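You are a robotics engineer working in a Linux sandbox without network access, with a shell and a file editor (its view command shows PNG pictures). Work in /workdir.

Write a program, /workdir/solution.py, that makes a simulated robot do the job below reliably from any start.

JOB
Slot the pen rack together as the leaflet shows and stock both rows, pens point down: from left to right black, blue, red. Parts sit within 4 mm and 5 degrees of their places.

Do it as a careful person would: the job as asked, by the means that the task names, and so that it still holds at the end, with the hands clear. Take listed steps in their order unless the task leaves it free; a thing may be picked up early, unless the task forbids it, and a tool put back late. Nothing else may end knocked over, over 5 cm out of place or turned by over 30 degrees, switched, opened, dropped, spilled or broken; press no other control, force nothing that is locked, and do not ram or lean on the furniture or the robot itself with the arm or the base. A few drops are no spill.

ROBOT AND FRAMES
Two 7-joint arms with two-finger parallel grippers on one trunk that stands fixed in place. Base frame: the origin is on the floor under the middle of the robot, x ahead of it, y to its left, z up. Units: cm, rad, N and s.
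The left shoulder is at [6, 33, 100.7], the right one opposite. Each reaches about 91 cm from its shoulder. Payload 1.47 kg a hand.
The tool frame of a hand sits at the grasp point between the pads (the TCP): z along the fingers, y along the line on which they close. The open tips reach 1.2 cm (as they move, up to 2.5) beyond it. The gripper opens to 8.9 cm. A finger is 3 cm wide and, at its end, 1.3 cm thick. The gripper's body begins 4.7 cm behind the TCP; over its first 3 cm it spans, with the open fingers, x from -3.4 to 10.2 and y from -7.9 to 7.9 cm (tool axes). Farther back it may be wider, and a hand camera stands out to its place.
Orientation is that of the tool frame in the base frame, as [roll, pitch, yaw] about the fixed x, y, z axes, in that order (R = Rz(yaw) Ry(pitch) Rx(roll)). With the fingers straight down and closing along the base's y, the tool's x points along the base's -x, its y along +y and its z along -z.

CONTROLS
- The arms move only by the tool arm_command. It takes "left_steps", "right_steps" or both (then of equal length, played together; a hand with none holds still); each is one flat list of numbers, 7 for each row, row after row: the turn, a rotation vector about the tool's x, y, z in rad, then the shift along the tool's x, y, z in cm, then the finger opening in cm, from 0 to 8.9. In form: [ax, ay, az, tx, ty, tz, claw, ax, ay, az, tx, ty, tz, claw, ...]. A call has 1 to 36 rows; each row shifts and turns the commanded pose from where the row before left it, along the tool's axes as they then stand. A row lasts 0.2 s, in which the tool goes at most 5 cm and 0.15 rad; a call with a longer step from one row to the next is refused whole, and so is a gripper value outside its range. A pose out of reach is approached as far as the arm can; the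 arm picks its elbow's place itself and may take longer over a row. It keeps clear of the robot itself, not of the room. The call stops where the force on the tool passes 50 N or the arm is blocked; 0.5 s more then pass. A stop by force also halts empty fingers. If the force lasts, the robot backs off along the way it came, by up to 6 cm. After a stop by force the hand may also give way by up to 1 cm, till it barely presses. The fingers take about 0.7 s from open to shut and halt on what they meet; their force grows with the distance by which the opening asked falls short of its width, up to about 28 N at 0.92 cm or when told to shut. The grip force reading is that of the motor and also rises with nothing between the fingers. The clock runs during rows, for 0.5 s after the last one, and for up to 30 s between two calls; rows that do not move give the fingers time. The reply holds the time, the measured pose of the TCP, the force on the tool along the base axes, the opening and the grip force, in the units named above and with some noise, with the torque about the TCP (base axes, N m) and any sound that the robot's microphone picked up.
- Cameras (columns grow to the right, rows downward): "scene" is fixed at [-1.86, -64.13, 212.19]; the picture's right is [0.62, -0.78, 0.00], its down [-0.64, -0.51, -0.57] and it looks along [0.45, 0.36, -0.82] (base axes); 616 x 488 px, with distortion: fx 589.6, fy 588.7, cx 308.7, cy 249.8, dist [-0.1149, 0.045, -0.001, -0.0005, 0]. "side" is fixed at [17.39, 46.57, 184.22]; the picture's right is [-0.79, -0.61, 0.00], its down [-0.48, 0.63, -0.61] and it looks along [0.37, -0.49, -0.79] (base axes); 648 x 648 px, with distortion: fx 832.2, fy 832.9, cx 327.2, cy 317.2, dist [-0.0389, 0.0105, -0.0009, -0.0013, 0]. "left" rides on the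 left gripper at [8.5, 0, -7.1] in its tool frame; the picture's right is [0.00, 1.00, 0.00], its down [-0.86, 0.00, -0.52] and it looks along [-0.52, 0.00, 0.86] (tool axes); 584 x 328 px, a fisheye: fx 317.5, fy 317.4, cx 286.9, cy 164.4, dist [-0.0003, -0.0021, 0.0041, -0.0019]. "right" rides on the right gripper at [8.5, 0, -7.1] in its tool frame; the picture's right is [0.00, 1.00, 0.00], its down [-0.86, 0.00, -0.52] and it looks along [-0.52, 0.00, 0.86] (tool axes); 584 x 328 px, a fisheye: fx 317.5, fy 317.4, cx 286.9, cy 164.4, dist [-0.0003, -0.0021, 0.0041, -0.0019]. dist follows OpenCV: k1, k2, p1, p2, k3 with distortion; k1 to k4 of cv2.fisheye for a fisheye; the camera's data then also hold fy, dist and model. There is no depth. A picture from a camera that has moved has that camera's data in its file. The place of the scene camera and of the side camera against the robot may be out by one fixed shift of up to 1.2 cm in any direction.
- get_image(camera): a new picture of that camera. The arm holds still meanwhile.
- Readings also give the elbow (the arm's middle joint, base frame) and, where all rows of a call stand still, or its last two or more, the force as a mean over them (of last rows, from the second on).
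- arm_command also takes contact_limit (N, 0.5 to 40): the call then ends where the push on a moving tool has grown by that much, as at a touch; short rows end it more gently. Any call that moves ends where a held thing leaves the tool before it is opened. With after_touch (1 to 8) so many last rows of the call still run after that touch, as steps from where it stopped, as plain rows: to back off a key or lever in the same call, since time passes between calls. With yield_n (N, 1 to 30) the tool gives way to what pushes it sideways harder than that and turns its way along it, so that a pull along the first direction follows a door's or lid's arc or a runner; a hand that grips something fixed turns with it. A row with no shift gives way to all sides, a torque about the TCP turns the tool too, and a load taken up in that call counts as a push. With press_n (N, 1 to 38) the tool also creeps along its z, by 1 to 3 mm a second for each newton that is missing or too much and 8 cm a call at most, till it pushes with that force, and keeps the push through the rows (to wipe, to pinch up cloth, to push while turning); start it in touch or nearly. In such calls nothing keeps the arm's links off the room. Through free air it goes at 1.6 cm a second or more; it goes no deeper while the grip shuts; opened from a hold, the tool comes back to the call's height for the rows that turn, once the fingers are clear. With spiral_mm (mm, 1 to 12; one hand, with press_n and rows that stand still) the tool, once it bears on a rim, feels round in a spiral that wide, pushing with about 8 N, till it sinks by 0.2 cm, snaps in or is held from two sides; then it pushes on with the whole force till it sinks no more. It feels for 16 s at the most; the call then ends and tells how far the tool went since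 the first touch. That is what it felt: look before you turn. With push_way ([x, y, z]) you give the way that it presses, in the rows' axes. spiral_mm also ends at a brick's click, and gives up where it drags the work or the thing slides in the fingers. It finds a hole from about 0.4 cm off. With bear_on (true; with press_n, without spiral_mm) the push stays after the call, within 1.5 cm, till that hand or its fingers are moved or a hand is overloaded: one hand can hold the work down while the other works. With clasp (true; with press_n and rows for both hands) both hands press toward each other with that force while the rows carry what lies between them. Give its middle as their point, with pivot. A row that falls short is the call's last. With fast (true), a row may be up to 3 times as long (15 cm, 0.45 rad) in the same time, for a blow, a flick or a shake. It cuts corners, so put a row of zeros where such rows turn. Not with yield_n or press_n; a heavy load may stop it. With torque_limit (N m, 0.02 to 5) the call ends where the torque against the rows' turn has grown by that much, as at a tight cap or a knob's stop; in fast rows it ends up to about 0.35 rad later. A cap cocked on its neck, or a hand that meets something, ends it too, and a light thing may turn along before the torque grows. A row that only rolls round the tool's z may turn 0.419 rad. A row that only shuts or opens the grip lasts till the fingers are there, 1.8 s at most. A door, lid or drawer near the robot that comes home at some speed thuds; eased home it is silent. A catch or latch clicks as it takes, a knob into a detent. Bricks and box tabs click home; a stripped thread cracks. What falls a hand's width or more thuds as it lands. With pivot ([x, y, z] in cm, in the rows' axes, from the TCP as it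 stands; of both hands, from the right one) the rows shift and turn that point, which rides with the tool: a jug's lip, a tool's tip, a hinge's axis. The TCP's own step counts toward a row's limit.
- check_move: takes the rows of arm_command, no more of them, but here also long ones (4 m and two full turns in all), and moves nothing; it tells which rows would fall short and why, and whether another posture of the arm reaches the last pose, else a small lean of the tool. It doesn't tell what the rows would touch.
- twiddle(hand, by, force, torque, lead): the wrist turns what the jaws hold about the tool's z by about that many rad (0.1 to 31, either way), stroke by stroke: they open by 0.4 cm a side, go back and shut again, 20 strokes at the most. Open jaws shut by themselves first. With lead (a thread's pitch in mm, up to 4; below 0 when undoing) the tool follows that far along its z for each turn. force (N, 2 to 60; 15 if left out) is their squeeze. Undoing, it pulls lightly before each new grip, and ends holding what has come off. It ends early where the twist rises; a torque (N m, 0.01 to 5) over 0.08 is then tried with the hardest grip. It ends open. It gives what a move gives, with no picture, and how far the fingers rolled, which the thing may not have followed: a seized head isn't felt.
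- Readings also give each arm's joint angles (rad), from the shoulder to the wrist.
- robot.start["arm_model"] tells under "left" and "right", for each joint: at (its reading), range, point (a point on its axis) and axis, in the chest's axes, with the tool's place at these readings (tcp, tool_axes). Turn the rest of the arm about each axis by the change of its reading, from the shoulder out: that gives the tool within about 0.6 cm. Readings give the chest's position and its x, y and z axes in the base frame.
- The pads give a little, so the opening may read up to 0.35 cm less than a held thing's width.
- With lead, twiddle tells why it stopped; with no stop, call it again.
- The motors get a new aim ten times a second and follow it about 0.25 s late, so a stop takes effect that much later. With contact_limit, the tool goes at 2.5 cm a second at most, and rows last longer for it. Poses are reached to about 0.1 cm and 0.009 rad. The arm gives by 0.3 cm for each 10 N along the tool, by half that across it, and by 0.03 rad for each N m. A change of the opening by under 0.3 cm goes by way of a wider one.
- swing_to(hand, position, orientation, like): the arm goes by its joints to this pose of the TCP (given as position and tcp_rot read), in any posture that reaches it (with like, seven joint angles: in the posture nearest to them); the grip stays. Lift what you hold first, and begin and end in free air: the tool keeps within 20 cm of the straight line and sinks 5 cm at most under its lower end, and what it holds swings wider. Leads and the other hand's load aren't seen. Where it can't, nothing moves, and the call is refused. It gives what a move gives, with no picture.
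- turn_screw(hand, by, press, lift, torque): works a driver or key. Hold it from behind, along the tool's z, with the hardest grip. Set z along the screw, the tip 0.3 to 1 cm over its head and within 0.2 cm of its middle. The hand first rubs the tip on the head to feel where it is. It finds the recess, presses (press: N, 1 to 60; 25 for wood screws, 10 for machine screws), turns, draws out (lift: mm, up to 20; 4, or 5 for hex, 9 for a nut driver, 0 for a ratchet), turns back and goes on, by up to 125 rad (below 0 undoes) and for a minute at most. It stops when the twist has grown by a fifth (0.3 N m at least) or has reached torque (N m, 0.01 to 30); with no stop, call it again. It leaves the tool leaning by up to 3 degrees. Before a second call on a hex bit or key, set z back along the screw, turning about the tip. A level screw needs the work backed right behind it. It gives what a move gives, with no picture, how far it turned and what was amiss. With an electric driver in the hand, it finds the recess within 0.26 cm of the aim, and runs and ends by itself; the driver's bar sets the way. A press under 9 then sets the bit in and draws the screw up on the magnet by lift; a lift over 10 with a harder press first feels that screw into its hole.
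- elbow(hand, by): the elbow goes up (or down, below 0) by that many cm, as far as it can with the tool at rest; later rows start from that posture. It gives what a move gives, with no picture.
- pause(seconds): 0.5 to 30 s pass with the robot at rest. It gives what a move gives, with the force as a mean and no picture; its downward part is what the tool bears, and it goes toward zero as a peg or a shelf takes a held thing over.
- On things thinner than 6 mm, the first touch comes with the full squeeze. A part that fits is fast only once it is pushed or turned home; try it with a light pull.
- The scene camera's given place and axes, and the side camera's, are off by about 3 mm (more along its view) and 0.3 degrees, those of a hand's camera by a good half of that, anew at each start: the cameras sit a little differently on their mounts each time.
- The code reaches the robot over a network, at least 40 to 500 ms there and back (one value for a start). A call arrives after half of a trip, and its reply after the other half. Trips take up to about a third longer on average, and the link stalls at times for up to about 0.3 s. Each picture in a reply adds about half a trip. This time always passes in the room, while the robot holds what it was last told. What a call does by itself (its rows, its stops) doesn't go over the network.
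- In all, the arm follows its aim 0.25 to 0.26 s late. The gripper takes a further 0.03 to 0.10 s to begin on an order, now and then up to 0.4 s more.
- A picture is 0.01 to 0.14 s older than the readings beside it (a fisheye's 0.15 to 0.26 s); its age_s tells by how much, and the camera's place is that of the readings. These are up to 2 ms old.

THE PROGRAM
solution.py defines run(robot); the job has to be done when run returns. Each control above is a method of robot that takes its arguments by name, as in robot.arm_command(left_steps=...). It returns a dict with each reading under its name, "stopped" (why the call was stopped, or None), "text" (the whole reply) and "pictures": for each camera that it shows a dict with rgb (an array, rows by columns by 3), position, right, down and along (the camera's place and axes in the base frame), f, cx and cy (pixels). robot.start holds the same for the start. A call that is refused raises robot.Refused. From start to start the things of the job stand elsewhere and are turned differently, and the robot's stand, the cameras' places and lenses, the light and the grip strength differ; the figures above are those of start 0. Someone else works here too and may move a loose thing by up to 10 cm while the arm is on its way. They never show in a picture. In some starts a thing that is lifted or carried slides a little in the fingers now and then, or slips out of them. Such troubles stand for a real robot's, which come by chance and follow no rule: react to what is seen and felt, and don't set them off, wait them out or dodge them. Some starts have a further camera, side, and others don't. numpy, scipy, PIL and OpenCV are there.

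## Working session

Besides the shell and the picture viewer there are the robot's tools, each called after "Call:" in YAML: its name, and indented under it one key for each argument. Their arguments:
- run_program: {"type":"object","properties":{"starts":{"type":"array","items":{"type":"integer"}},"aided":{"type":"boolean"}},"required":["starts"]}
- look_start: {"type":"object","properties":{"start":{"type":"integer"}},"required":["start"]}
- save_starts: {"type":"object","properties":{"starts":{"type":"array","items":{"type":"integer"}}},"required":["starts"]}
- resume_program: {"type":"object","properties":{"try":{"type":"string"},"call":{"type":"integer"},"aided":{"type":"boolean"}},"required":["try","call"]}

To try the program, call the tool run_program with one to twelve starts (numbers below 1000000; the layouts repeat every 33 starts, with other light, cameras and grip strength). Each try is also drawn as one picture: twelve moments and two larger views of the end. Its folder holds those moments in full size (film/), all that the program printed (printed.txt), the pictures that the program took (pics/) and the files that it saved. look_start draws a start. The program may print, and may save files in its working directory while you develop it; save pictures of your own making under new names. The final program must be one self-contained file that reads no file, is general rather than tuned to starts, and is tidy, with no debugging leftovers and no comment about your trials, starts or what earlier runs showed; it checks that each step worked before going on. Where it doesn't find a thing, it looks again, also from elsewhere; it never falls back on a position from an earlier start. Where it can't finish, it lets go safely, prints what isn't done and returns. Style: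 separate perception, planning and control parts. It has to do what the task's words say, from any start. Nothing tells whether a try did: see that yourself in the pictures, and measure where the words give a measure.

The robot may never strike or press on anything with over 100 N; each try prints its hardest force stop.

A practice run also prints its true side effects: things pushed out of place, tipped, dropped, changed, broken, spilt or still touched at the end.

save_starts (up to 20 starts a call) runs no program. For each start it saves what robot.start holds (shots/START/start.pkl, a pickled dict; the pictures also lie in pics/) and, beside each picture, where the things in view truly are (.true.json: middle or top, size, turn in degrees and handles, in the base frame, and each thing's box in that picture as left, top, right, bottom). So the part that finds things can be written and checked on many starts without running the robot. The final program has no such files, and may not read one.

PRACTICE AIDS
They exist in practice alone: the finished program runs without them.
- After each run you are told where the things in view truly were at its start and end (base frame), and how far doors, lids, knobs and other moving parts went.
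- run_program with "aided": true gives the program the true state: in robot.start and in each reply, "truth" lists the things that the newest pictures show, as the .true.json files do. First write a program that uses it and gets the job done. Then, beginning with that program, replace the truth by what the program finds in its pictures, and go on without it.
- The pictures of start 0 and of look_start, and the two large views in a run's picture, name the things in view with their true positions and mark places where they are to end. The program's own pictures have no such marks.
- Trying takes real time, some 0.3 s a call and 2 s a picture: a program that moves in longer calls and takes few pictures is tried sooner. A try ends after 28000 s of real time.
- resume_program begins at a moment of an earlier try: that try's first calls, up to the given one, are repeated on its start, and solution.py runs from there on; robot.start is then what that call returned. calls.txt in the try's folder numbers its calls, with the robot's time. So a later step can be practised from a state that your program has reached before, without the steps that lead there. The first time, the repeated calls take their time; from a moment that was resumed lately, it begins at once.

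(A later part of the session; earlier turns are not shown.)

```bash
cd /workdir; cat src/35_find.py src/36_strays.py
```

```text
# ======================================================================
# Perception: finding the things on the table
# ======================================================================

TABLE_Z = 74.0
WORK_AREA = ((42.0, 108.0), (-56.0, 64.0))
CELL = 0.5
SEEN = 0.45                                  # share of a thing's edges that must show for it to count as there
CLEARLY_SEEN = 0.7                           # the same for a lying plate, which half matches itself one hole further on

# How far a guess of a pose may be out: shifts in cm and turns in rad.
STANDING = np.array([1.0, 1.0, 0.03, 0.002, 0.002, 0.12])        # a thing on the table
UNMOVED = np.array([0.15, 0.15, 0.03, 0.002, 0.002, 0.015])      # the same, if nobody has touched it
IN_HAND = {SIDE: np.array([0.4, 0.04, 0.4, 0.006, 0.1, 0.006]), HEADER: np.array([0.4, 0.04, 0.4, 0.006, 0.1, 0.006]),
           PLATE: np.array([0.2, 0.04, 0.2, 0.012, 0.1, 0.012]), PEN: np.array([0.3, 0.1, 0.4, 0.01, 0.1, 0.01])}      # tool's axes
STORED = {SIDE: np.array([0.15, 0.15, 0.05, 0.05, 0.004, 0.015]), HEADER: np.array([0.15, 0.2, 0.05, 0.004, 0.05, 0.015]),
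          PEN: np.array([0.2, 0.2, 0.1, 0.04, 0.04, 1e-4])}
SEATED = {SIDE: np.array([0.06, 0.07, 0.05, 0.05, 0.004, 0.008]), HEADER: np.array([0.1, 0.35, 0.06, 0.006, 0.03, 0.01]),
          PLATE: np.array([0.12, 0.35, 0.06, 0.006, 0.015, 0.012]), PEN: np.array([0.2, 0.2, 0.1, 0.05, 0.05, 1e-4])}
LINKED = np.array([1, 1, 1, 0.2, 1, 1])                          # the share of that left to a side panel under a plate
LEANING = {SIDE: np.eye(6)[3], HEADER: np.eye(6)[4]}             # the turn by which a panel leans in its slot
UNSEATED = np.array([0, 0, 0.25, 0.01, 0.01, 0])                 # more, where a part may not have gone home


def plan_grid(height):
    xs, ys = (np.arange(low, high, CELL) for low, high in WORK_AREA)
    return np.stack(np.meshgrid(xs, ys, [height], indexing="ij"), -1)[:, :, 0]


def plan_maps(views, colour, height, others):
    """Two maps of the level plane at a height: how much it looks like the colour, and whether it does in all views."""
    grid = plan_grid(height)
    total, count, always = np.zeros(grid.shape[:2]), np.zeros(grid.shape[:2]), np.ones(grid.shape[:2])
    for view in views:
        seen = view.sees(grid.reshape(-1, 3), others).reshape(grid.shape[:2])
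        labels = label(view.colours(view.project(grid)))
        total += seen * (labels[..., LABELS[colour]] - labels[..., LABELS["table"]] * (colour != "table"))
        count += seen
        always = np.where(seen, np.minimum(always, labels[..., LABELS[colour]]), always)
    return (total / np.maximum(count, 1)).astype(np.float32), np.where(count > 0, always, 0.2).astype(np.float32)


def spot(views, others, colour, depth, width, height, count, yaws=range(-90, 90, 4), open_back=False):
    """Likely places, best first, of a level rectangle of one colour with something else around it."""
    grid, (alike, always) = plan_grid(height), plan_maps(views, colour, height, others)
    span = int((math.hypot(depth, width) / 2 + 2.5) / CELL)
    offsets = np.stack(np.meshgrid(*[np.arange(-span, span + 1) * CELL] * 2, [0], indexing="ij"), -1)[:, :, 0]
    scores = []
    for yaw in yaws:
        local = offsets @ spin(Z, yaw)[:3, :3]
        outside = np.maximum(abs(local[..., 0]) - depth / 2, abs(local[..., 1]) - width / 2)
        inside = np.clip(0.5 - outside / CELL, 0, 1).astype(np.float32)
        ring = ((outside > 0.3) & (outside < 1.8) & ~(open_back & (local[..., 0] > depth / 2))).astype(np.float32)
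        scores.append(cv2.filter2D(alike, -1, inside / inside.sum()) - 1.5 * cv2.filter2D(always, -1, ring / ring.sum()))
    best, which, places = np.max(scores, 0), np.argmax(scores, 0), []
    while len(places) < count and best.max() > 0.15:
        at = np.unravel_index(best.argmax(), best.shape)
        places.append(shift(grid[at][0], grid[at][1], TABLE_Z) @ spin(Z, yaws[which[at]]))
        best[np.linalg.norm(grid - grid[at], axis=2) < 3.0] = -np.inf
    return places


def upright(frame, height=TABLE_Z):
    return shift(frame[0, 3], frame[1, 3], height) @ spin(Z, heading(frame[:3, 0]))


def find_stand(shape, sought, unknown, views, others, last_seen):
    """The base, the panel holder or the pen block, sought alone or as a group; things not yet known may fill some room in it."""
    depth, width, height = 2 * shape.boxes.halves[0]
    guesses = spot(views, others, shape.colour, depth, width, TABLE_Z + height, 2)
    guesses = [guess @ spin(Z, yaw) for guess in guesses for yaw in range(0, 360, 90 if shape is BASE else 360)]
    return best_of(Fit(sought, guess, views, STANDING, Boxes.joined([others, unknown.placed(guess)]), reaches=(8, 4, 2.5, 2))
                   for guess in guesses + last_seen)


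def find_plates(views, others, heights=(REST_HEIGHT,)):
    """Fits of a hole plate lying level, best first, each at another place."""
    fits = [Fit(PLATE, moved(guess, (height + SHEET / 2) * Z), views, STANDING, others, reaches=(7, 4, 2.5, 2))
            for height in heights for guess in spot(views, others, "white", PLATE_WIDTH, PLATE_LENGTH, TABLE_Z + height + SHEET, 6)]
    return distinct(fits, 3.0)


def find_leaflet(views, others):
    """Rough pose of the leaflet, from the pale strip where it meets the table."""
    places = spot(views, others, "white", 4.0, 42.0, TABLE_Z, 1, range(-46, 47, 2), open_back=True)
    return places[0] @ shift(-2.0, 0, 0) if places else None


def distinct(fits, distance):
    kept = []
    for fit in sorted(fits, key=lambda fit: -fit.support):
        if all(gap_between(fit.frame, other.frame)[0] > distance for other in kept):
            kept.append(fit)
    return kept


def find_panels(holder, views, others):
    """For each slot of the holder: the shape, the place in the holder and the fit of the panel that suits it best."""
    found = [None] * len(HOLDER_SLOTS)
    for _ in range(2):
        for index, slot in enumerate(HOLDER_SLOTS):
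            hiding = Boxes.joined([others] + [entry[0].boxes.placed(entry[2].frame) for at, entry in enumerate(found)
                                              if entry and at != index and entry[2].support > SEEN])
            options = [(shape, slot @ spin(Z, yaw)) for shape, yaw in ((SIDE, 90), (SIDE, -90), (HEADER, 0))]
            found[index] = max(((shape, place, Fit(shape, holder @ place, views, STORED[shape], hiding, start=lean * LEANING[shape]))
                                for shape, place in options for lean in (-0.05, 0.0, 0.05)), key=lambda entry: entry[2].evidence)
    return found


def fit_slid(fit, shape, guess, views, spread, others, pinch):
    """A poor fit of a held thing, or a clearly better one for the thing slid down or swivelled between the pads."""
    down, wider = -unit(pinch[2, :3] * [1, 0, 1]), spread * [3, 2, 3, 2, 2, 2]
    starts = [np.concatenate([far * down, angle * Y]) for far in np.arange(0, 3.6, 0.7) for angle in (0, 0.14, -0.14, 0.3, -0.3)]
    best = best_of(Fit(shape, guess, views, wider, others, pinch, reaches=(9, 5, 3, 2), start=start) for start in starts)
    return best if best.evidence > fit.evidence + 5 + 0.08 * fit.counts.sum() else fit


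def print_faces_front(header, views, others):
    """Whether the blue band shows on the front of the header (1), on its back (-1) or is not seen (0)."""
    votes = 0.0
    for side in (-1, 1):
        band = apply(header, [(side * 0.3, y, z) for y in np.arange(-7.5, 7.6, 0.5) for z in (10.0, 10.6, 11.2)])
        for view in views:
            seen = view.sees(band, Boxes.joined([others, HEADER.boxes.placed(header)]))
            if seen.any():
                red, _, blue = view.colours(view.project(band[seen])[None])[0].T
                votes -= side * ((blue > 1.4 * red).sum() - 0.15 * seen.sum())
    return int(np.sign(votes)) if abs(votes) > 5 else 0


def pen_colour(pen, views, others):
    """Colour of the barrel of a pen at this pose, or None if no pen shows there."""
    barrel = apply(pen, np.arange(8.0, 12.1, 0.2)[:, None] * Z)
    votes = np.zeros(len(COLOURS) + 1)
    for view in views:
        broadside = np.linalg.norm(np.cross(unit(view.pose[:3, 3] - barrel[-1]), pen[:3, 2]))
        seen = view.sees(barrel, others) & (broadside > 0.2)
        if seen.any():
            counts = [tinted(view.colours(view.project(barrel[seen])[None]), colour).sum() for colour in COLOURS]
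            votes += broadside * np.array(counts + [(seen.sum() - sum(counts)) / 2])
    return (*COLOURS, None)[votes.argmax()] if votes.sum() >= 2 else None


# ======================================================================
# Perception: finding a part that has fallen, in whatever attitude
# ======================================================================

SEARCH_HEIGHT = 20.0
ASTRAY = np.array([0.3, 0.3, 0.3, 0.04, 0.04, 0.04])
SHOWS = {HEADER: ["white", "blue"], HOLDER: ["black"], PEN_BLOCK: ["black"]}      # the other things show only white


def table_map(views, others):
    """Which cells of the plan grid lie on the table top."""
    green = cv2.morphologyEx((plan_maps(views, "table", TABLE_Z, others)[1] > 0.5).astype(np.uint8), cv2.MORPH_OPEN, np.ones((5, 5)))
    return cv2.fillConvexPoly(0 * green, cv2.convexHull(cv2.findNonZero(green)), 1) > 0 if green.any() else green > 0


def cells_of(points):
    return np.rint((points - [WORK_AREA[0][0], WORK_AREA[1][0], TABLE_Z + CELL / 2]) / CELL).astype(int)


def look_up(array, points):
    """Values of a plan map or of a volume at points; outside it, those of its border."""
    return np.take(array, np.ravel_multi_index(np.moveaxis(cells_of(points), -1, 0)[:array.ndim], array.shape, mode="clip"))


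def widen(mask, pixels):
    return cv2.dilate(mask.astype(np.float32), cv2.getStructuringElement(cv2.MORPH_ELLIPSE, (2 * pixels + 1,) * 2))


def marks_of(shape, colour):
    """Points of a part by what shows there: a colour or an edge."""
    if shape is PEN:
        return {colour: np.outer(np.r_[1.9:4.9:0.4, 8.2:12.9:0.4], Z), "white": np.outer([0.9, 5.5, 6.0, 6.5, 7.0, 7.4, 13.6], Z)}
    inner = apply(shape.boxes.frames[0], RANDOM.uniform(-13, 13, (6000, 3)) * (shape.boxes.halves[0] > SHEET))
    inner = inner[shape.boxes.holds(inner) & (np.linalg.norm(inner[:, None] - shape.points, axis=2).min(1) > 0.5)]
    if shape is PLATE:
        inner = inner[(abs(inner[:, 0]) > HOLE / 2) | (abs(inner[:, 1:2] - COLUMN_Y).min(1) > HOLE / 2)]
    return {"white": inner[:50], "edge": RANDOM.permutation(shape.points)[:70]}


def news_in(view, things, table, kinds):
    """How far off the known things are in each pixel, and for each kind of mark an image that is
    1 where it shows unexplained, near 0 where it may belong to something else and -1 where it does not show."""
    eye, rays = view.pose[:3, 3], view.camera.rays() @ view.pose[:3, :3].T
    depth = (TABLE_Z - eye[2]) / np.minimum(rays[..., 2], -1e-3)
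    strange = ~look_up(table, eye + depth[..., None] * rays)
    explained = {kind: strange.copy() for kind in kinds}
    for thing in [None] + things:
        distance = (view.blocked if thing is None else thing.boxes.grown(0.1)).distances(eye, rays)
        for kind in kinds:
            own = thing is None or thing.shape is LEAFLET or kind in (thing.colour, *SHOWS.get(thing.shape, ["white"]))
            explained[kind][distance < depth] = own
        depth = np.minimum(depth, distance)
    images = {}
    for kind in kinds:
        if kind == "edge":
            edges = cv2.Canny(np.clip(view.image, 0, 255).astype(np.uint8), 25, 50) * (widen(tinted(view.image, "white"), 2) > 0.5)
            edges[widen(explained[kind], 3) > 0] = 0
            for thing in things:
                outline = Outline(view, thing.shape, thing.frame, Boxes.joined(other.boxes for other in things if other is not thing))
                for pixel, along in zip(outline.pixels, 4 * outline.tangent):
                    cv2.line(edges, np.rint(pixel - along).astype(int), np.rint(pixel + along).astype(int), 0, 4)
            images[kind] = np.exp(-0.5 * (cv2.distanceTransform((edges == 0).astype(np.uint8), cv2.DIST_L2, 3) / 3.0) ** 2)
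        else:
            images[kind] = widen(tinted(view.image, kind), 1) * (2 - 0.85 * widen(explained[kind], 2)) - 1
    return depth, images


def clue_volumes(views, things, table, kinds):
    """For each kind of mark and each cell over the table, how much the views speak for such a mark there."""
    grid = np.stack([plan_grid(TABLE_Z + height) for height in np.arange(CELL / 2, SEARCH_HEIGHT, CELL)], 2).astype(np.float32)
    totals, count = {kind: np.zeros(grid.shape[:3], np.float32) for kind in kinds}, 1.0
    for view in views:
        depth, images = news_in(view, things, table, kinds)
        pixels = np.rint(view.project(grid)).astype(int)
        index = np.ravel_multi_index((pixels[..., 1], pixels[..., 0]), depth.shape, mode="clip")
        seen = ((pixels >= 0) & (pixels < view.camera.size)).all(-1)
        seen &= np.linalg.norm(grid - view.pose[:3, 3], axis=-1) < np.take(depth, index) + 0.2
        count = count + seen
        for kind in kinds:
            totals[kind] += seen * np.take(images[kind], index)
    return grid, {kind: np.pad((total / count)[1:-1, 1:-1, :-1], ((1, 1), (1, 1), (0, 1)), constant_values=-1)
                  for kind, total in totals.items()}


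def likely_poses(marks, grid, volumes, count):
    """Poses at which a part's marks meet the clues: many random ones are shaken and thinned out in turn."""
    middle, weights = np.vstack(list(marks.values())).mean(0), sum(np.maximum(volume - 0.25, 0) ** 3 for volume in volumes.values())
    if not weights.any():
        return []
    soft = {kind: gaussian_filter(maximum_filter(volume, 2), 1.0) for kind, volume in volumes.items()}

    def scores(rotations, places, clues):
        points = {kind: (own - middle) @ rotations.as_matrix().transpose(0, 2, 1) + places[:, None] for kind, own in marks.items()}
        return sum(np.where(at[..., 2] > TABLE_Z - 0.3, look_up(clues[kind], at), -1).mean(1) for kind, at in points.items())

    size, anchors = 30000, np.vstack(list(marks.values()))
    rotations = Rotation.from_quat(RANDOM.normal(size=(size, 4)))
    places = (grid.reshape(-1, 3)[RANDOM.choice(weights.size, size, p=weights.ravel() / weights.sum(dtype=float))]
              - rotations.apply(RANDOM.choice(anchors, size) - middle))
    for keep, stride, clues in ((4000, 1.5, soft), (1500, 1.0, soft), (600, 0.6, soft), (250, 0.4, volumes), (100, 0.2, volumes)):
        merit = scores(rotations, places, clues)
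        best = np.argsort(-merit)[:keep]
        rotations, places, merit = rotations[best], places[best], merit[best]
        for _ in range(12 + 6000 // keep):
            steps = stride * RANDOM.normal(size=(keep, 6)) * (RANDOM.random((keep, 6)) < 0.5)
            turned, shifted = rotations * Rotation.from_rotvec(steps[:, 3:] / 6), places + rotations.apply(steps[:, :3])
            trial = scores(turned, shifted, clues)
            better = trial > merit
            rotations = Rotation.from_quat(np.where(better[:, None], turned.as_quat(), rotations.as_quat()))
            places[better], merit[better] = shifted[better], trial[better]
    poses = []
    for index in np.argsort(-merit):
        frame = pose(rotations[index].as_matrix(), places[index]) @ shift(*-middle)
        if all(np.linalg.norm(apply(frame, anchors) - apply(other, anchors), axis=1).max() > 1.2 for other in poses):
            poses.append(frame)
            note('   likely', rpy(frame), round(merit[index], 2)) if len(poses) <= 3 else None
    return poses[:count]


def find_stray(shape, colour, views, things, table):
    """The best fit of a part anywhere over the table, among the things that are known."""
    marks, others = marks_of(shape, colour), Boxes.joined(thing.boxes for thing in things)
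    guesses = likely_poses(marks, *clue_volumes(views, things, table, list(marks)), 8)
    if shape is PEN:                         # it looks much the same when turned about its white band
        guesses = guesses[:4] + [guess @ shift(0, 0, 12.87) @ spin(X, 180) for guess in guesses[:4]]
    middle = shift(*np.vstack(list(marks.values())).mean(0))
    return best_of(Fit(shape, guess, views, 2 * ASTRAY, others, guess @ middle, reaches=(8, 4, 2.5, 2)) for guess in guesses)
```

```bash
cd /workdir; cat src/38_scene.py src/40_body.py
```

```text
# ======================================================================
# Perception: what stands where
# ======================================================================

NAMES = {BASE: "base", HOLDER: "panel holder", PEN_BLOCK: "pen block", LEAFLET: "leaflet",
         SIDE: "side panel", PLATE: "hole plate", HEADER: "header", PEN: "pen"}


def furniture(x=64.0, y=-6.0):
    """The table under a work place, and the room to either side in front of it, where shop furniture may stand."""
    return Boxes.spanning((x - 20, x + 70, y - 90, y + 110, TABLE_Z - 10, TABLE_Z - 0.5),
                          (-10, x - 13, y + 52, y + 120, 0, 101), (-10, x - 20, y - 120, y - 75, 0, 101))


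class Thing:
    """A part or a stand: its pose, the stand that carries it and its place there, its seat, and the grasp that holds it."""

    def __init__(self, shape, frame, carrier=None, place=None):
        self.shape, self.frame, self.carrier, self.place, self.name = shape, frame, carrier, place, NAMES[shape]
        self.seat = self.grasp = self.colour = None

    @property
    def boxes(self):
        return self.shape.boxes.placed(self.frame)

    @property
    def expected(self):
        """The pose that the thing should have by what holds it."""
        if self.carrier is not None:
            return self.carrier.frame @ self.place
        if self.grasp is not None:
            return self.frame
        return upright(self.frame, self.frame[2, 3] if self.shape is PLATE else TABLE_Z)

    @property
    def doubt(self):
        """How far the thing may be from where it is expected, and in which axes."""
        if self.grasp is not None:
            return IN_HAND[self.shape], self.frame @ self.grasp.tool @ self.grasp.pinch
        return UNMOVED if self.carrier is None else (STORED if self.seat is None else SEATED)[self.shape], self.expected


class Scene:
    """Everything on the table, as last seen."""

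    def __init__(self):
        self.things, self.stands, self.views, self.furniture = [], {}, [], furniture()

    @property
    def base(self):
        return self.stands[BASE]

    def add(self, shape, frame, carrier=None, place=None):
        self.things.append(Thing(shape, frame, carrier, place))
        return self.things[-1]

    def boxes(self, *without):
        return Boxes.joined(thing.boxes for thing in self.things if thing not in without)

    def obstacles(self, *without):
        """What an arm must keep clear of. A pen that leans in the rack gives way as far as upright."""
        return Boxes.joined([self.furniture] + [thing.shape.boxes.placed(thing.expected if thing.seat and thing.shape is PEN else thing.frame)
                                                for thing in self.things if thing not in without])

    def risk_at(self, points):
        """How bad it would be to drop a thing from these points."""
        cells = cells_of(points)[:, :2]
        inland = CELL * distance_transform_edt(self.table)[tuple(np.clip(cells, 0, np.array(self.table.shape) - 1).T)]
        return 4 + np.maximum(points[:, 2] - TABLE_Z, 0) + 2 * np.maximum(12 - inland, 0)

    def loose(self, shape, colour=None):
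        return [thing for thing in self.things if thing.shape is shape and thing.seat is None and thing.colour == colour]

    def missing(self, shape, colour=None):
        """How many parts of a kind are not accounted for."""
        return (sum(seat.shape is shape and seat.colour == colour for seat in SEATS)
                - sum(thing.shape is shape and thing.colour == colour for thing in self.things))

    def carried_by(self, stand):
        return [thing for thing in self.things if thing.carrier is stand]

    def group(self, stand):
        return Group([(thing.shape, inverse(stand.frame) @ thing.frame) for thing in [stand] + self.carried_by(stand)])

    def part_in(self, seat):
        return next((thing for thing in self.things if thing.seat is seat), None)

    def open_seats(self):
        """The empty seats of the first step that is not done."""
        empty = ([seat for seat in step if self.part_in(seat) is None] for step in STEPS)
        return next((seats for seats in empty if seats), [])

    def relocate(self, thing, frame):
        """Give a thing a new pose; what it carries goes along."""
        change = frame @ inverse(thing.frame)
        for other in [thing] + self.carried_by(thing):
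            other.frame = squared(change @ other.frame)

    def survey(self, views):
        """Find the stands, the leaflet and the plates that lie about anew, in pictures from above."""
        self.views = views
        found = [thing for thing in self.things if thing.grasp is not None]
        for shape, room in ((BASE, Boxes()), (HOLDER, HOLDER_ROOM), (PEN_BLOCK, BLOCK_ROOM)):
            stand = self.find_stand(shape, room, views, Boxes.joined(thing.boxes for thing in found))
            found += [stand] + self.carried_by(stand)
        leaflet = find_leaflet(views, Boxes.joined(thing.boxes for thing in found))
        if leaflet is None:
            raise Trouble("the leaflet is not to be seen")
        self.things = found + [Thing(LEAFLET, leaflet)]
        for fit in find_plates(views, self.boxes(), (REST_HEIGHT, 0.0)) if self.missing(PLATE) else ():
            note('plate', rpy(fit.frame), fit.hits, fit.counts, round(fit.support, 2))
            if fit.support > CLEARLY_SEEN and self.missing(PLATE):
                self.add(PLATE, fit.frame)

    def find_stand(self, shape, room, views, others):
        stand = self.stands.get(shape)
        if stand is None:
            fit = find_stand(shape, shape, room, views, others, [])
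        else:
            fit = find_stand(shape, self.group(stand), Boxes(), views, others, [stand.expected])
        if fit is not None and not self.stands:           # the first find also shows how the cameras sit
            fit = Fit(shape, fit.frame, views, STANDING, reaches=(4, 2.5, 2), free=list({view.camera: 0 for view in views}))
        note('stand', NAMES[shape], fit and (rpy(fit.frame), fit.hits, fit.counts, round(fit.support, 2)))
        if fit is None or fit.support < SEEN:
            raise Trouble(f"the {NAMES[shape]} is not to be seen")
        if not self.stands:
            self.furniture = furniture(*fit.frame[:2, 3])
        if stand is None:
            stand = self.stands[shape] = self.add(shape, fit.frame)
        self.relocate(stand, fit.frame)
        return stand

    def take_stock(self, stand, views):
        """Find anew what stands in the panel holder or in the pen block."""
        self.things = [thing for thing in self.things if thing.carrier is not stand]
        (self.find_panels if stand.shape is HOLDER else self.find_pens)(stand, views)

    def find_panels(self, holder, views):
        for shape, place, fit in sorted(find_panels(holder.frame, views, self.boxes()), key=lambda entry: -entry[2].evidence):
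            note('slot', NAMES[shape], rpy(fit.frame), fit.hits, fit.counts, round(fit.support, 2))
            if fit.support > SEEN and self.missing(shape):
                facing = spin(Z, 180 * (shape is HEADER and print_faces_front(fit.frame, views, self.boxes()) < 0))
                self.add(shape, fit.frame @ facing, holder, place @ facing)

    def find_pens(self, block, views):
        pens = [self.add(PEN, block.frame @ hole, block, hole) for hole in BLOCK_HOLES]
        for pen in pens:
            fit = search_fit(PEN, pen.frame, views, STORED[PEN], self.boxes(pen), enough=0.5)
            pen.frame, pen.colour = fit.frame, pen_colour(fit.frame, views, self.boxes(pen))
            note('pen', pen.colour, rpy(fit.frame), fit.hits, fit.counts, round(fit.support, 2))
            if pen.colour is None and fit.support < SEEN:
                self.things.remove(pen)

    def measure(self, thing, views, slack=0.0):
        """Bring the pose of a thing up to date; returns whether it shows there, or None if the views cannot tell."""
        fit = self.fit_part(thing, views, slack) if thing.carrier or thing.grasp else self.fit_standing(thing, views)
        note('measure', thing.name, rpy(fit.frame), 'd', tw(inverse(thing.frame) @ fit.frame), fit.hits.sum(), fit.counts.sum(), round(fit.support, 2))
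        if fit.support >= (CLEARLY_SEEN if thing in self.loose(PLATE) and not thing.grasp else SEEN):
            self.relocate(thing, fit.frame)
            return True
        return False if fit.counts.sum() > (20 if thing.shape is PEN else 50) else None

    def confirm(self, thing, views, needed=True):
        """Measure a thing; if it is not there, that is trouble."""
        if self.measure(thing, views) not in (True, needed or None):
            raise Trouble(f"the {thing.name} is not where it was")

    def measure_rack(self, views):
        """The base, and then the parts in it whose lean may have changed."""
        self.confirm(self.base, views, needed=False)
        for part in filter(None, map(self.part_in, STEPS[1] + STEPS[0])):
            self.measure(part, views)

    def fit_standing(self, thing, views):
        """A thing on the table is first sought together with what it carries."""
        group, others = self.group(thing), self.boxes(thing, *self.carried_by(thing))
        whole = Fit(group, thing.expected, views, UNMOVED, others)
        if whole.support < (0.8 if thing.shape is PLATE else 0.6):
            wider = search_fit(group, thing.expected, views, STANDING, others)
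            whole = wider if wider.evidence > whole.evidence + 12 + 0.04 * whole.counts.sum() else whole
        if len(group.members) > 1:
            carried = Group(group.members[1:]).boxes.placed(whole.frame)
            alone = Fit(thing.shape, upright(whole.frame), views, UNMOVED / 2, Boxes.joined([others, carried]), reaches=(3, 2))
            whole.frame = alone.frame if alone.support > 0.6 and alone.counts.sum() > 60 else whole.frame
        return whole

    def fit_part(self, part, views, slack):
        """A part in a hand or in a stand; side panels under a plate lean as far as the plate is off to one side."""
        guess, (spread, axes), plates = part.expected, part.doubt, [self.part_in(seat) for seat in STEPS[1] if self.part_in(seat)]
        if part.shape is SIDE and part.seat and plates:
            _, aside, height = (inverse(self.base.frame) @ plates[-1].frame)[:3, 3]
            guess, spread = guess @ spin(X, math.degrees(-aside / (height - GROOVE_FLOOR))), spread * LINKED
        first = np.clip(as_twist(inverse(axes) @ part.frame @ inverse(guess) @ axes), -2 * spread, 2 * spread)
        others, enough = self.boxes(part), 0.55 if part.shape is PEN else 0.75
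        fit = search_fit(part.shape, guess, views, spread + slack, others, axes, enough, first)
        return fit if part.grasp is None or fit.support > enough else fit_slid(fit, part.shape, guess, views, spread, others, axes)

    def mouths(self, seat):
        """Where the openings for a part's ends now are."""
        points = apply(moved(seat.frame, seat.entry * Z), seat.ends)
        return np.array([apply(self.part_in(guide).frame @ inverse(guide.frame) if guide else self.base.frame, point)
                         for guide, point in zip(seat.guides, points)])

    def misfit(self, part, seat):
        """The part's pose in the axes of the seat, as a shift in cm and a turn in degrees."""
        errors = [as_twist(inverse(self.base.frame @ seat.frame) @ part.frame @ spin(Z, angle)) for angle in SPINS[part.shape]]
        error = min(errors, key=lambda error: abs(error[5]))
        return error[:3], np.degrees(error[3:]) * [1, 1, part.shape is not PEN]

    def bare_places(self):
        """Poses at which a plate could lie on the bare table."""
        bare, grid = plan_maps(self.views, "table", TABLE_Z, self.boxes())[1] > 0.3, plan_grid(TABLE_Z + SHEET / 2)
        points = np.array(list(itertools.product(np.arange(-4, 4.1, 1.0), np.arange(-11, 11.1, 1.0), [0])))
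        places = np.array([shift(*at) @ spin(Z, yaw) for at in grid[::5, ::5].reshape(-1, 3) for yaw in range(-80, 81, 20)])
        cells = np.round((points @ places[:, :3, :3].transpose(0, 2, 1) + places[:, None, :3, 3] - grid[0, 0])[..., :2] / CELL).astype(int)
        inside = ((cells >= 0) & (cells < bare.shape)).all((1, 2))
        places = places[inside][bare[cells[inside, :, 0], cells[inside, :, 1]].all(1)]
        return places[self.boxes().gaps(places, PLATE.boxes.halves[0]) > 2.0]


# ======================================================================
# Planning: the robot's own body
# ======================================================================

UPPER_ARM, FOREARM, FOREARM_KINK = 29.77, 35.12, math.radians(12.75)
WRIST_BACK, WRIST_ASIDE = 24.7, 7.6          # from the TCP back along the tool, then aside to the wrist
CAMERA = pose(Rotation.from_matrix([[0, -0.8563, -0.5165], [1, 0, 0], [0, -0.5165, 0.8563]]).as_matrix(), (8.5, 0, -7.1))
WIDE_OPEN, FINGER = 8.9, 1.21                # widest opening, thickness of a fingertip


def fingertip(gap):
    """How far the tips reach beyond the TCP at an opening."""
    return float(np.interp(gap, [0, 2, 4.5, 6.5, WIDE_OPEN], [2.44, 2.5, 2.34, 1.98, 1.24]))


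def finger_boxes(gap):
    """Both fingers: tip, shank and knuckle."""
    tip, face = fingertip(gap), gap / 2
    knuckle = np.interp(gap, [0.5, 2.4, 6.0, WIDE_OPEN], [-1.1, -1.4, -2.2, -3.4])
    steps = ((FINGER, tip - 1.0, tip), (1.6, knuckle, tip - 1.0), (min(4.1, 8.0 - face), -11.0, knuckle))
    return Boxes.spanning(*[(-1.5, 1.5, side * face, side * (face + thickness), back, front)
                            for thickness, back, front in steps for side in (1, -1)])


PALM = Boxes.spanning((-3.7, 3.7, -5.2, 5.2, -15, -4.7),         # housing
                      (3.7, 11.1, -1.4, 1.4, -16, -6.3),         # camera on its stalk
                      (-6.6, -3.7, -2.0, 2.0, -14.5, -7.7),      # motor
                      (-4.4, 4.4, -4.4, 4.4, -30, -15))          # last link


class Posture:
    """How an arm stands for each of a stack of tool poses, with its elbow turned toward a direction."""

    def __init__(self, shoulder, poses, toward=Z):
        axis = poses[:, :3, 2]
        corner = poses[:, :3, 3] - WRIST_BACK * axis
        forearm = unit(corner - shoulder)
        for _ in range(7):
            aside = unit(forearm - dot(forearm, axis) * axis)
            wrist = corner - WRIST_ASIDE * aside
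            span = np.linalg.norm(wrist - shoulder, axis=1, keepdims=True)
            out = (wrist - shoulder) / span
            up = unit(toward - dot(out, toward) * out)
            drop = np.arccos(np.clip((FOREARM ** 2 + span ** 2 - UPPER_ARM ** 2) / (2 * FOREARM * span), -1, 1))
            cosine, sine = np.cos(drop + FOREARM_KINK), np.sin(drop + FOREARM_KINK)
            forearm, above = cosine * out - sine * up, sine * out + cosine * up
        bend = unit(axis - dot(axis, forearm) * forearm)
        elbow = wrist - FOREARM * (np.cos(drop) * out - np.sin(drop) * up)
        self.spare = UPPER_ARM + FOREARM - span[:, 0]
        self.twist = np.arctan2(dot(np.cross(-above, bend), forearm), dot(-above, bend))[:, 0]
        self.flex = np.arccos(np.clip(dot(forearm, axis), -1, 1))[:, 0]
        self.roll = np.arctan2(dot(aside, poses[:, :3, 1]), dot(aside, poses[:, :3, 0]))[:, 0]
        self.frames = np.stack([frames_from(aside, axis, (corner + wrist) / 2), frames_from(above, forearm, wrist - 16 * forearm),
                                frames_from(np.cross(out, up), unit(elbow - shoulder), (shoulder + 2 * elbow) / 3)], 1)
        self.halves = np.array([(8.0, 6.0, 4.8), (5.5, 6.0, 20.0), (6.5, 6.5, 15.0)])
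        radius = dot(elbow - shoulder, up)       # the arm may swing its elbow outward of where it is expected
        self.swung = frames_from(up, out, elbow - 0.3 * radius * up + (0.7 * radius + 6) * np.sign(shoulder[1]) * np.cross(up, out))

    @property
    def ease(self):
        """Up to 0.6 for a posture that is neither stretched nor twisted."""
        return (0.2 * np.minimum(self.spare, 3) - 0.3 * np.maximum(1.3 - self.spare, 0) - 0.1 * abs(self.roll)
                - np.maximum(0.7 - self.flex, 0))

    def feasible(self, spare=0.6):
        """Within reach, and with the wrist's joints well inside their ranges."""
        return ((self.spare > spare) & (self.spare < 40) & (self.flex > 0.3) & (self.flex < 2.6)
                & (abs(self.twist) < 2.0) & (abs(self.roll) < 2.75))


class Body:
    """One arm with its hand and whatever the hand carries, as boxes."""

    def __init__(self, shoulder, gap, load=None, margin=0.0):
        self.shoulder = shoulder
        self.hand = Boxes.joined([finger_boxes(gap).grown(margin), PALM.grown(0.3)] + ([] if load is None else [load]))

    def boxes(self, tool, elbow):
        posture = Posture(self.shoulder, tool[None], elbow - self.shoulder)
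        return Boxes.joined([self.hand.placed(tool), Boxes(posture.frames[0], posture.halves)])

    def rooms(self, poses, obstacles):
        """The room around each of the body's boxes at each pose, and the postures."""
        posture = Posture(self.shoulder, poses)
        frames = np.concatenate([poses[:, None] @ self.hand.frames, posture.frames, posture.swung[:, None]], 1)
        return obstacles.gaps(frames, np.vstack([self.hand.halves, posture.halves + 0.7, (10, 7, 8)])), posture

    def assess(self, poses, obstacles, spare=0.6):
        """The room around the body at each pose, -inf where the arm cannot go, and the postures."""
        poses = np.reshape(poses, (-1, 4, 4))
        posture, room = Posture(self.shoulder, poses), np.full(len(poses), -np.inf)
        fine = posture.feasible(spare)
        room[fine] = self.rooms(poses[fine], obstacles)[0].min(1)
        return room, posture
```

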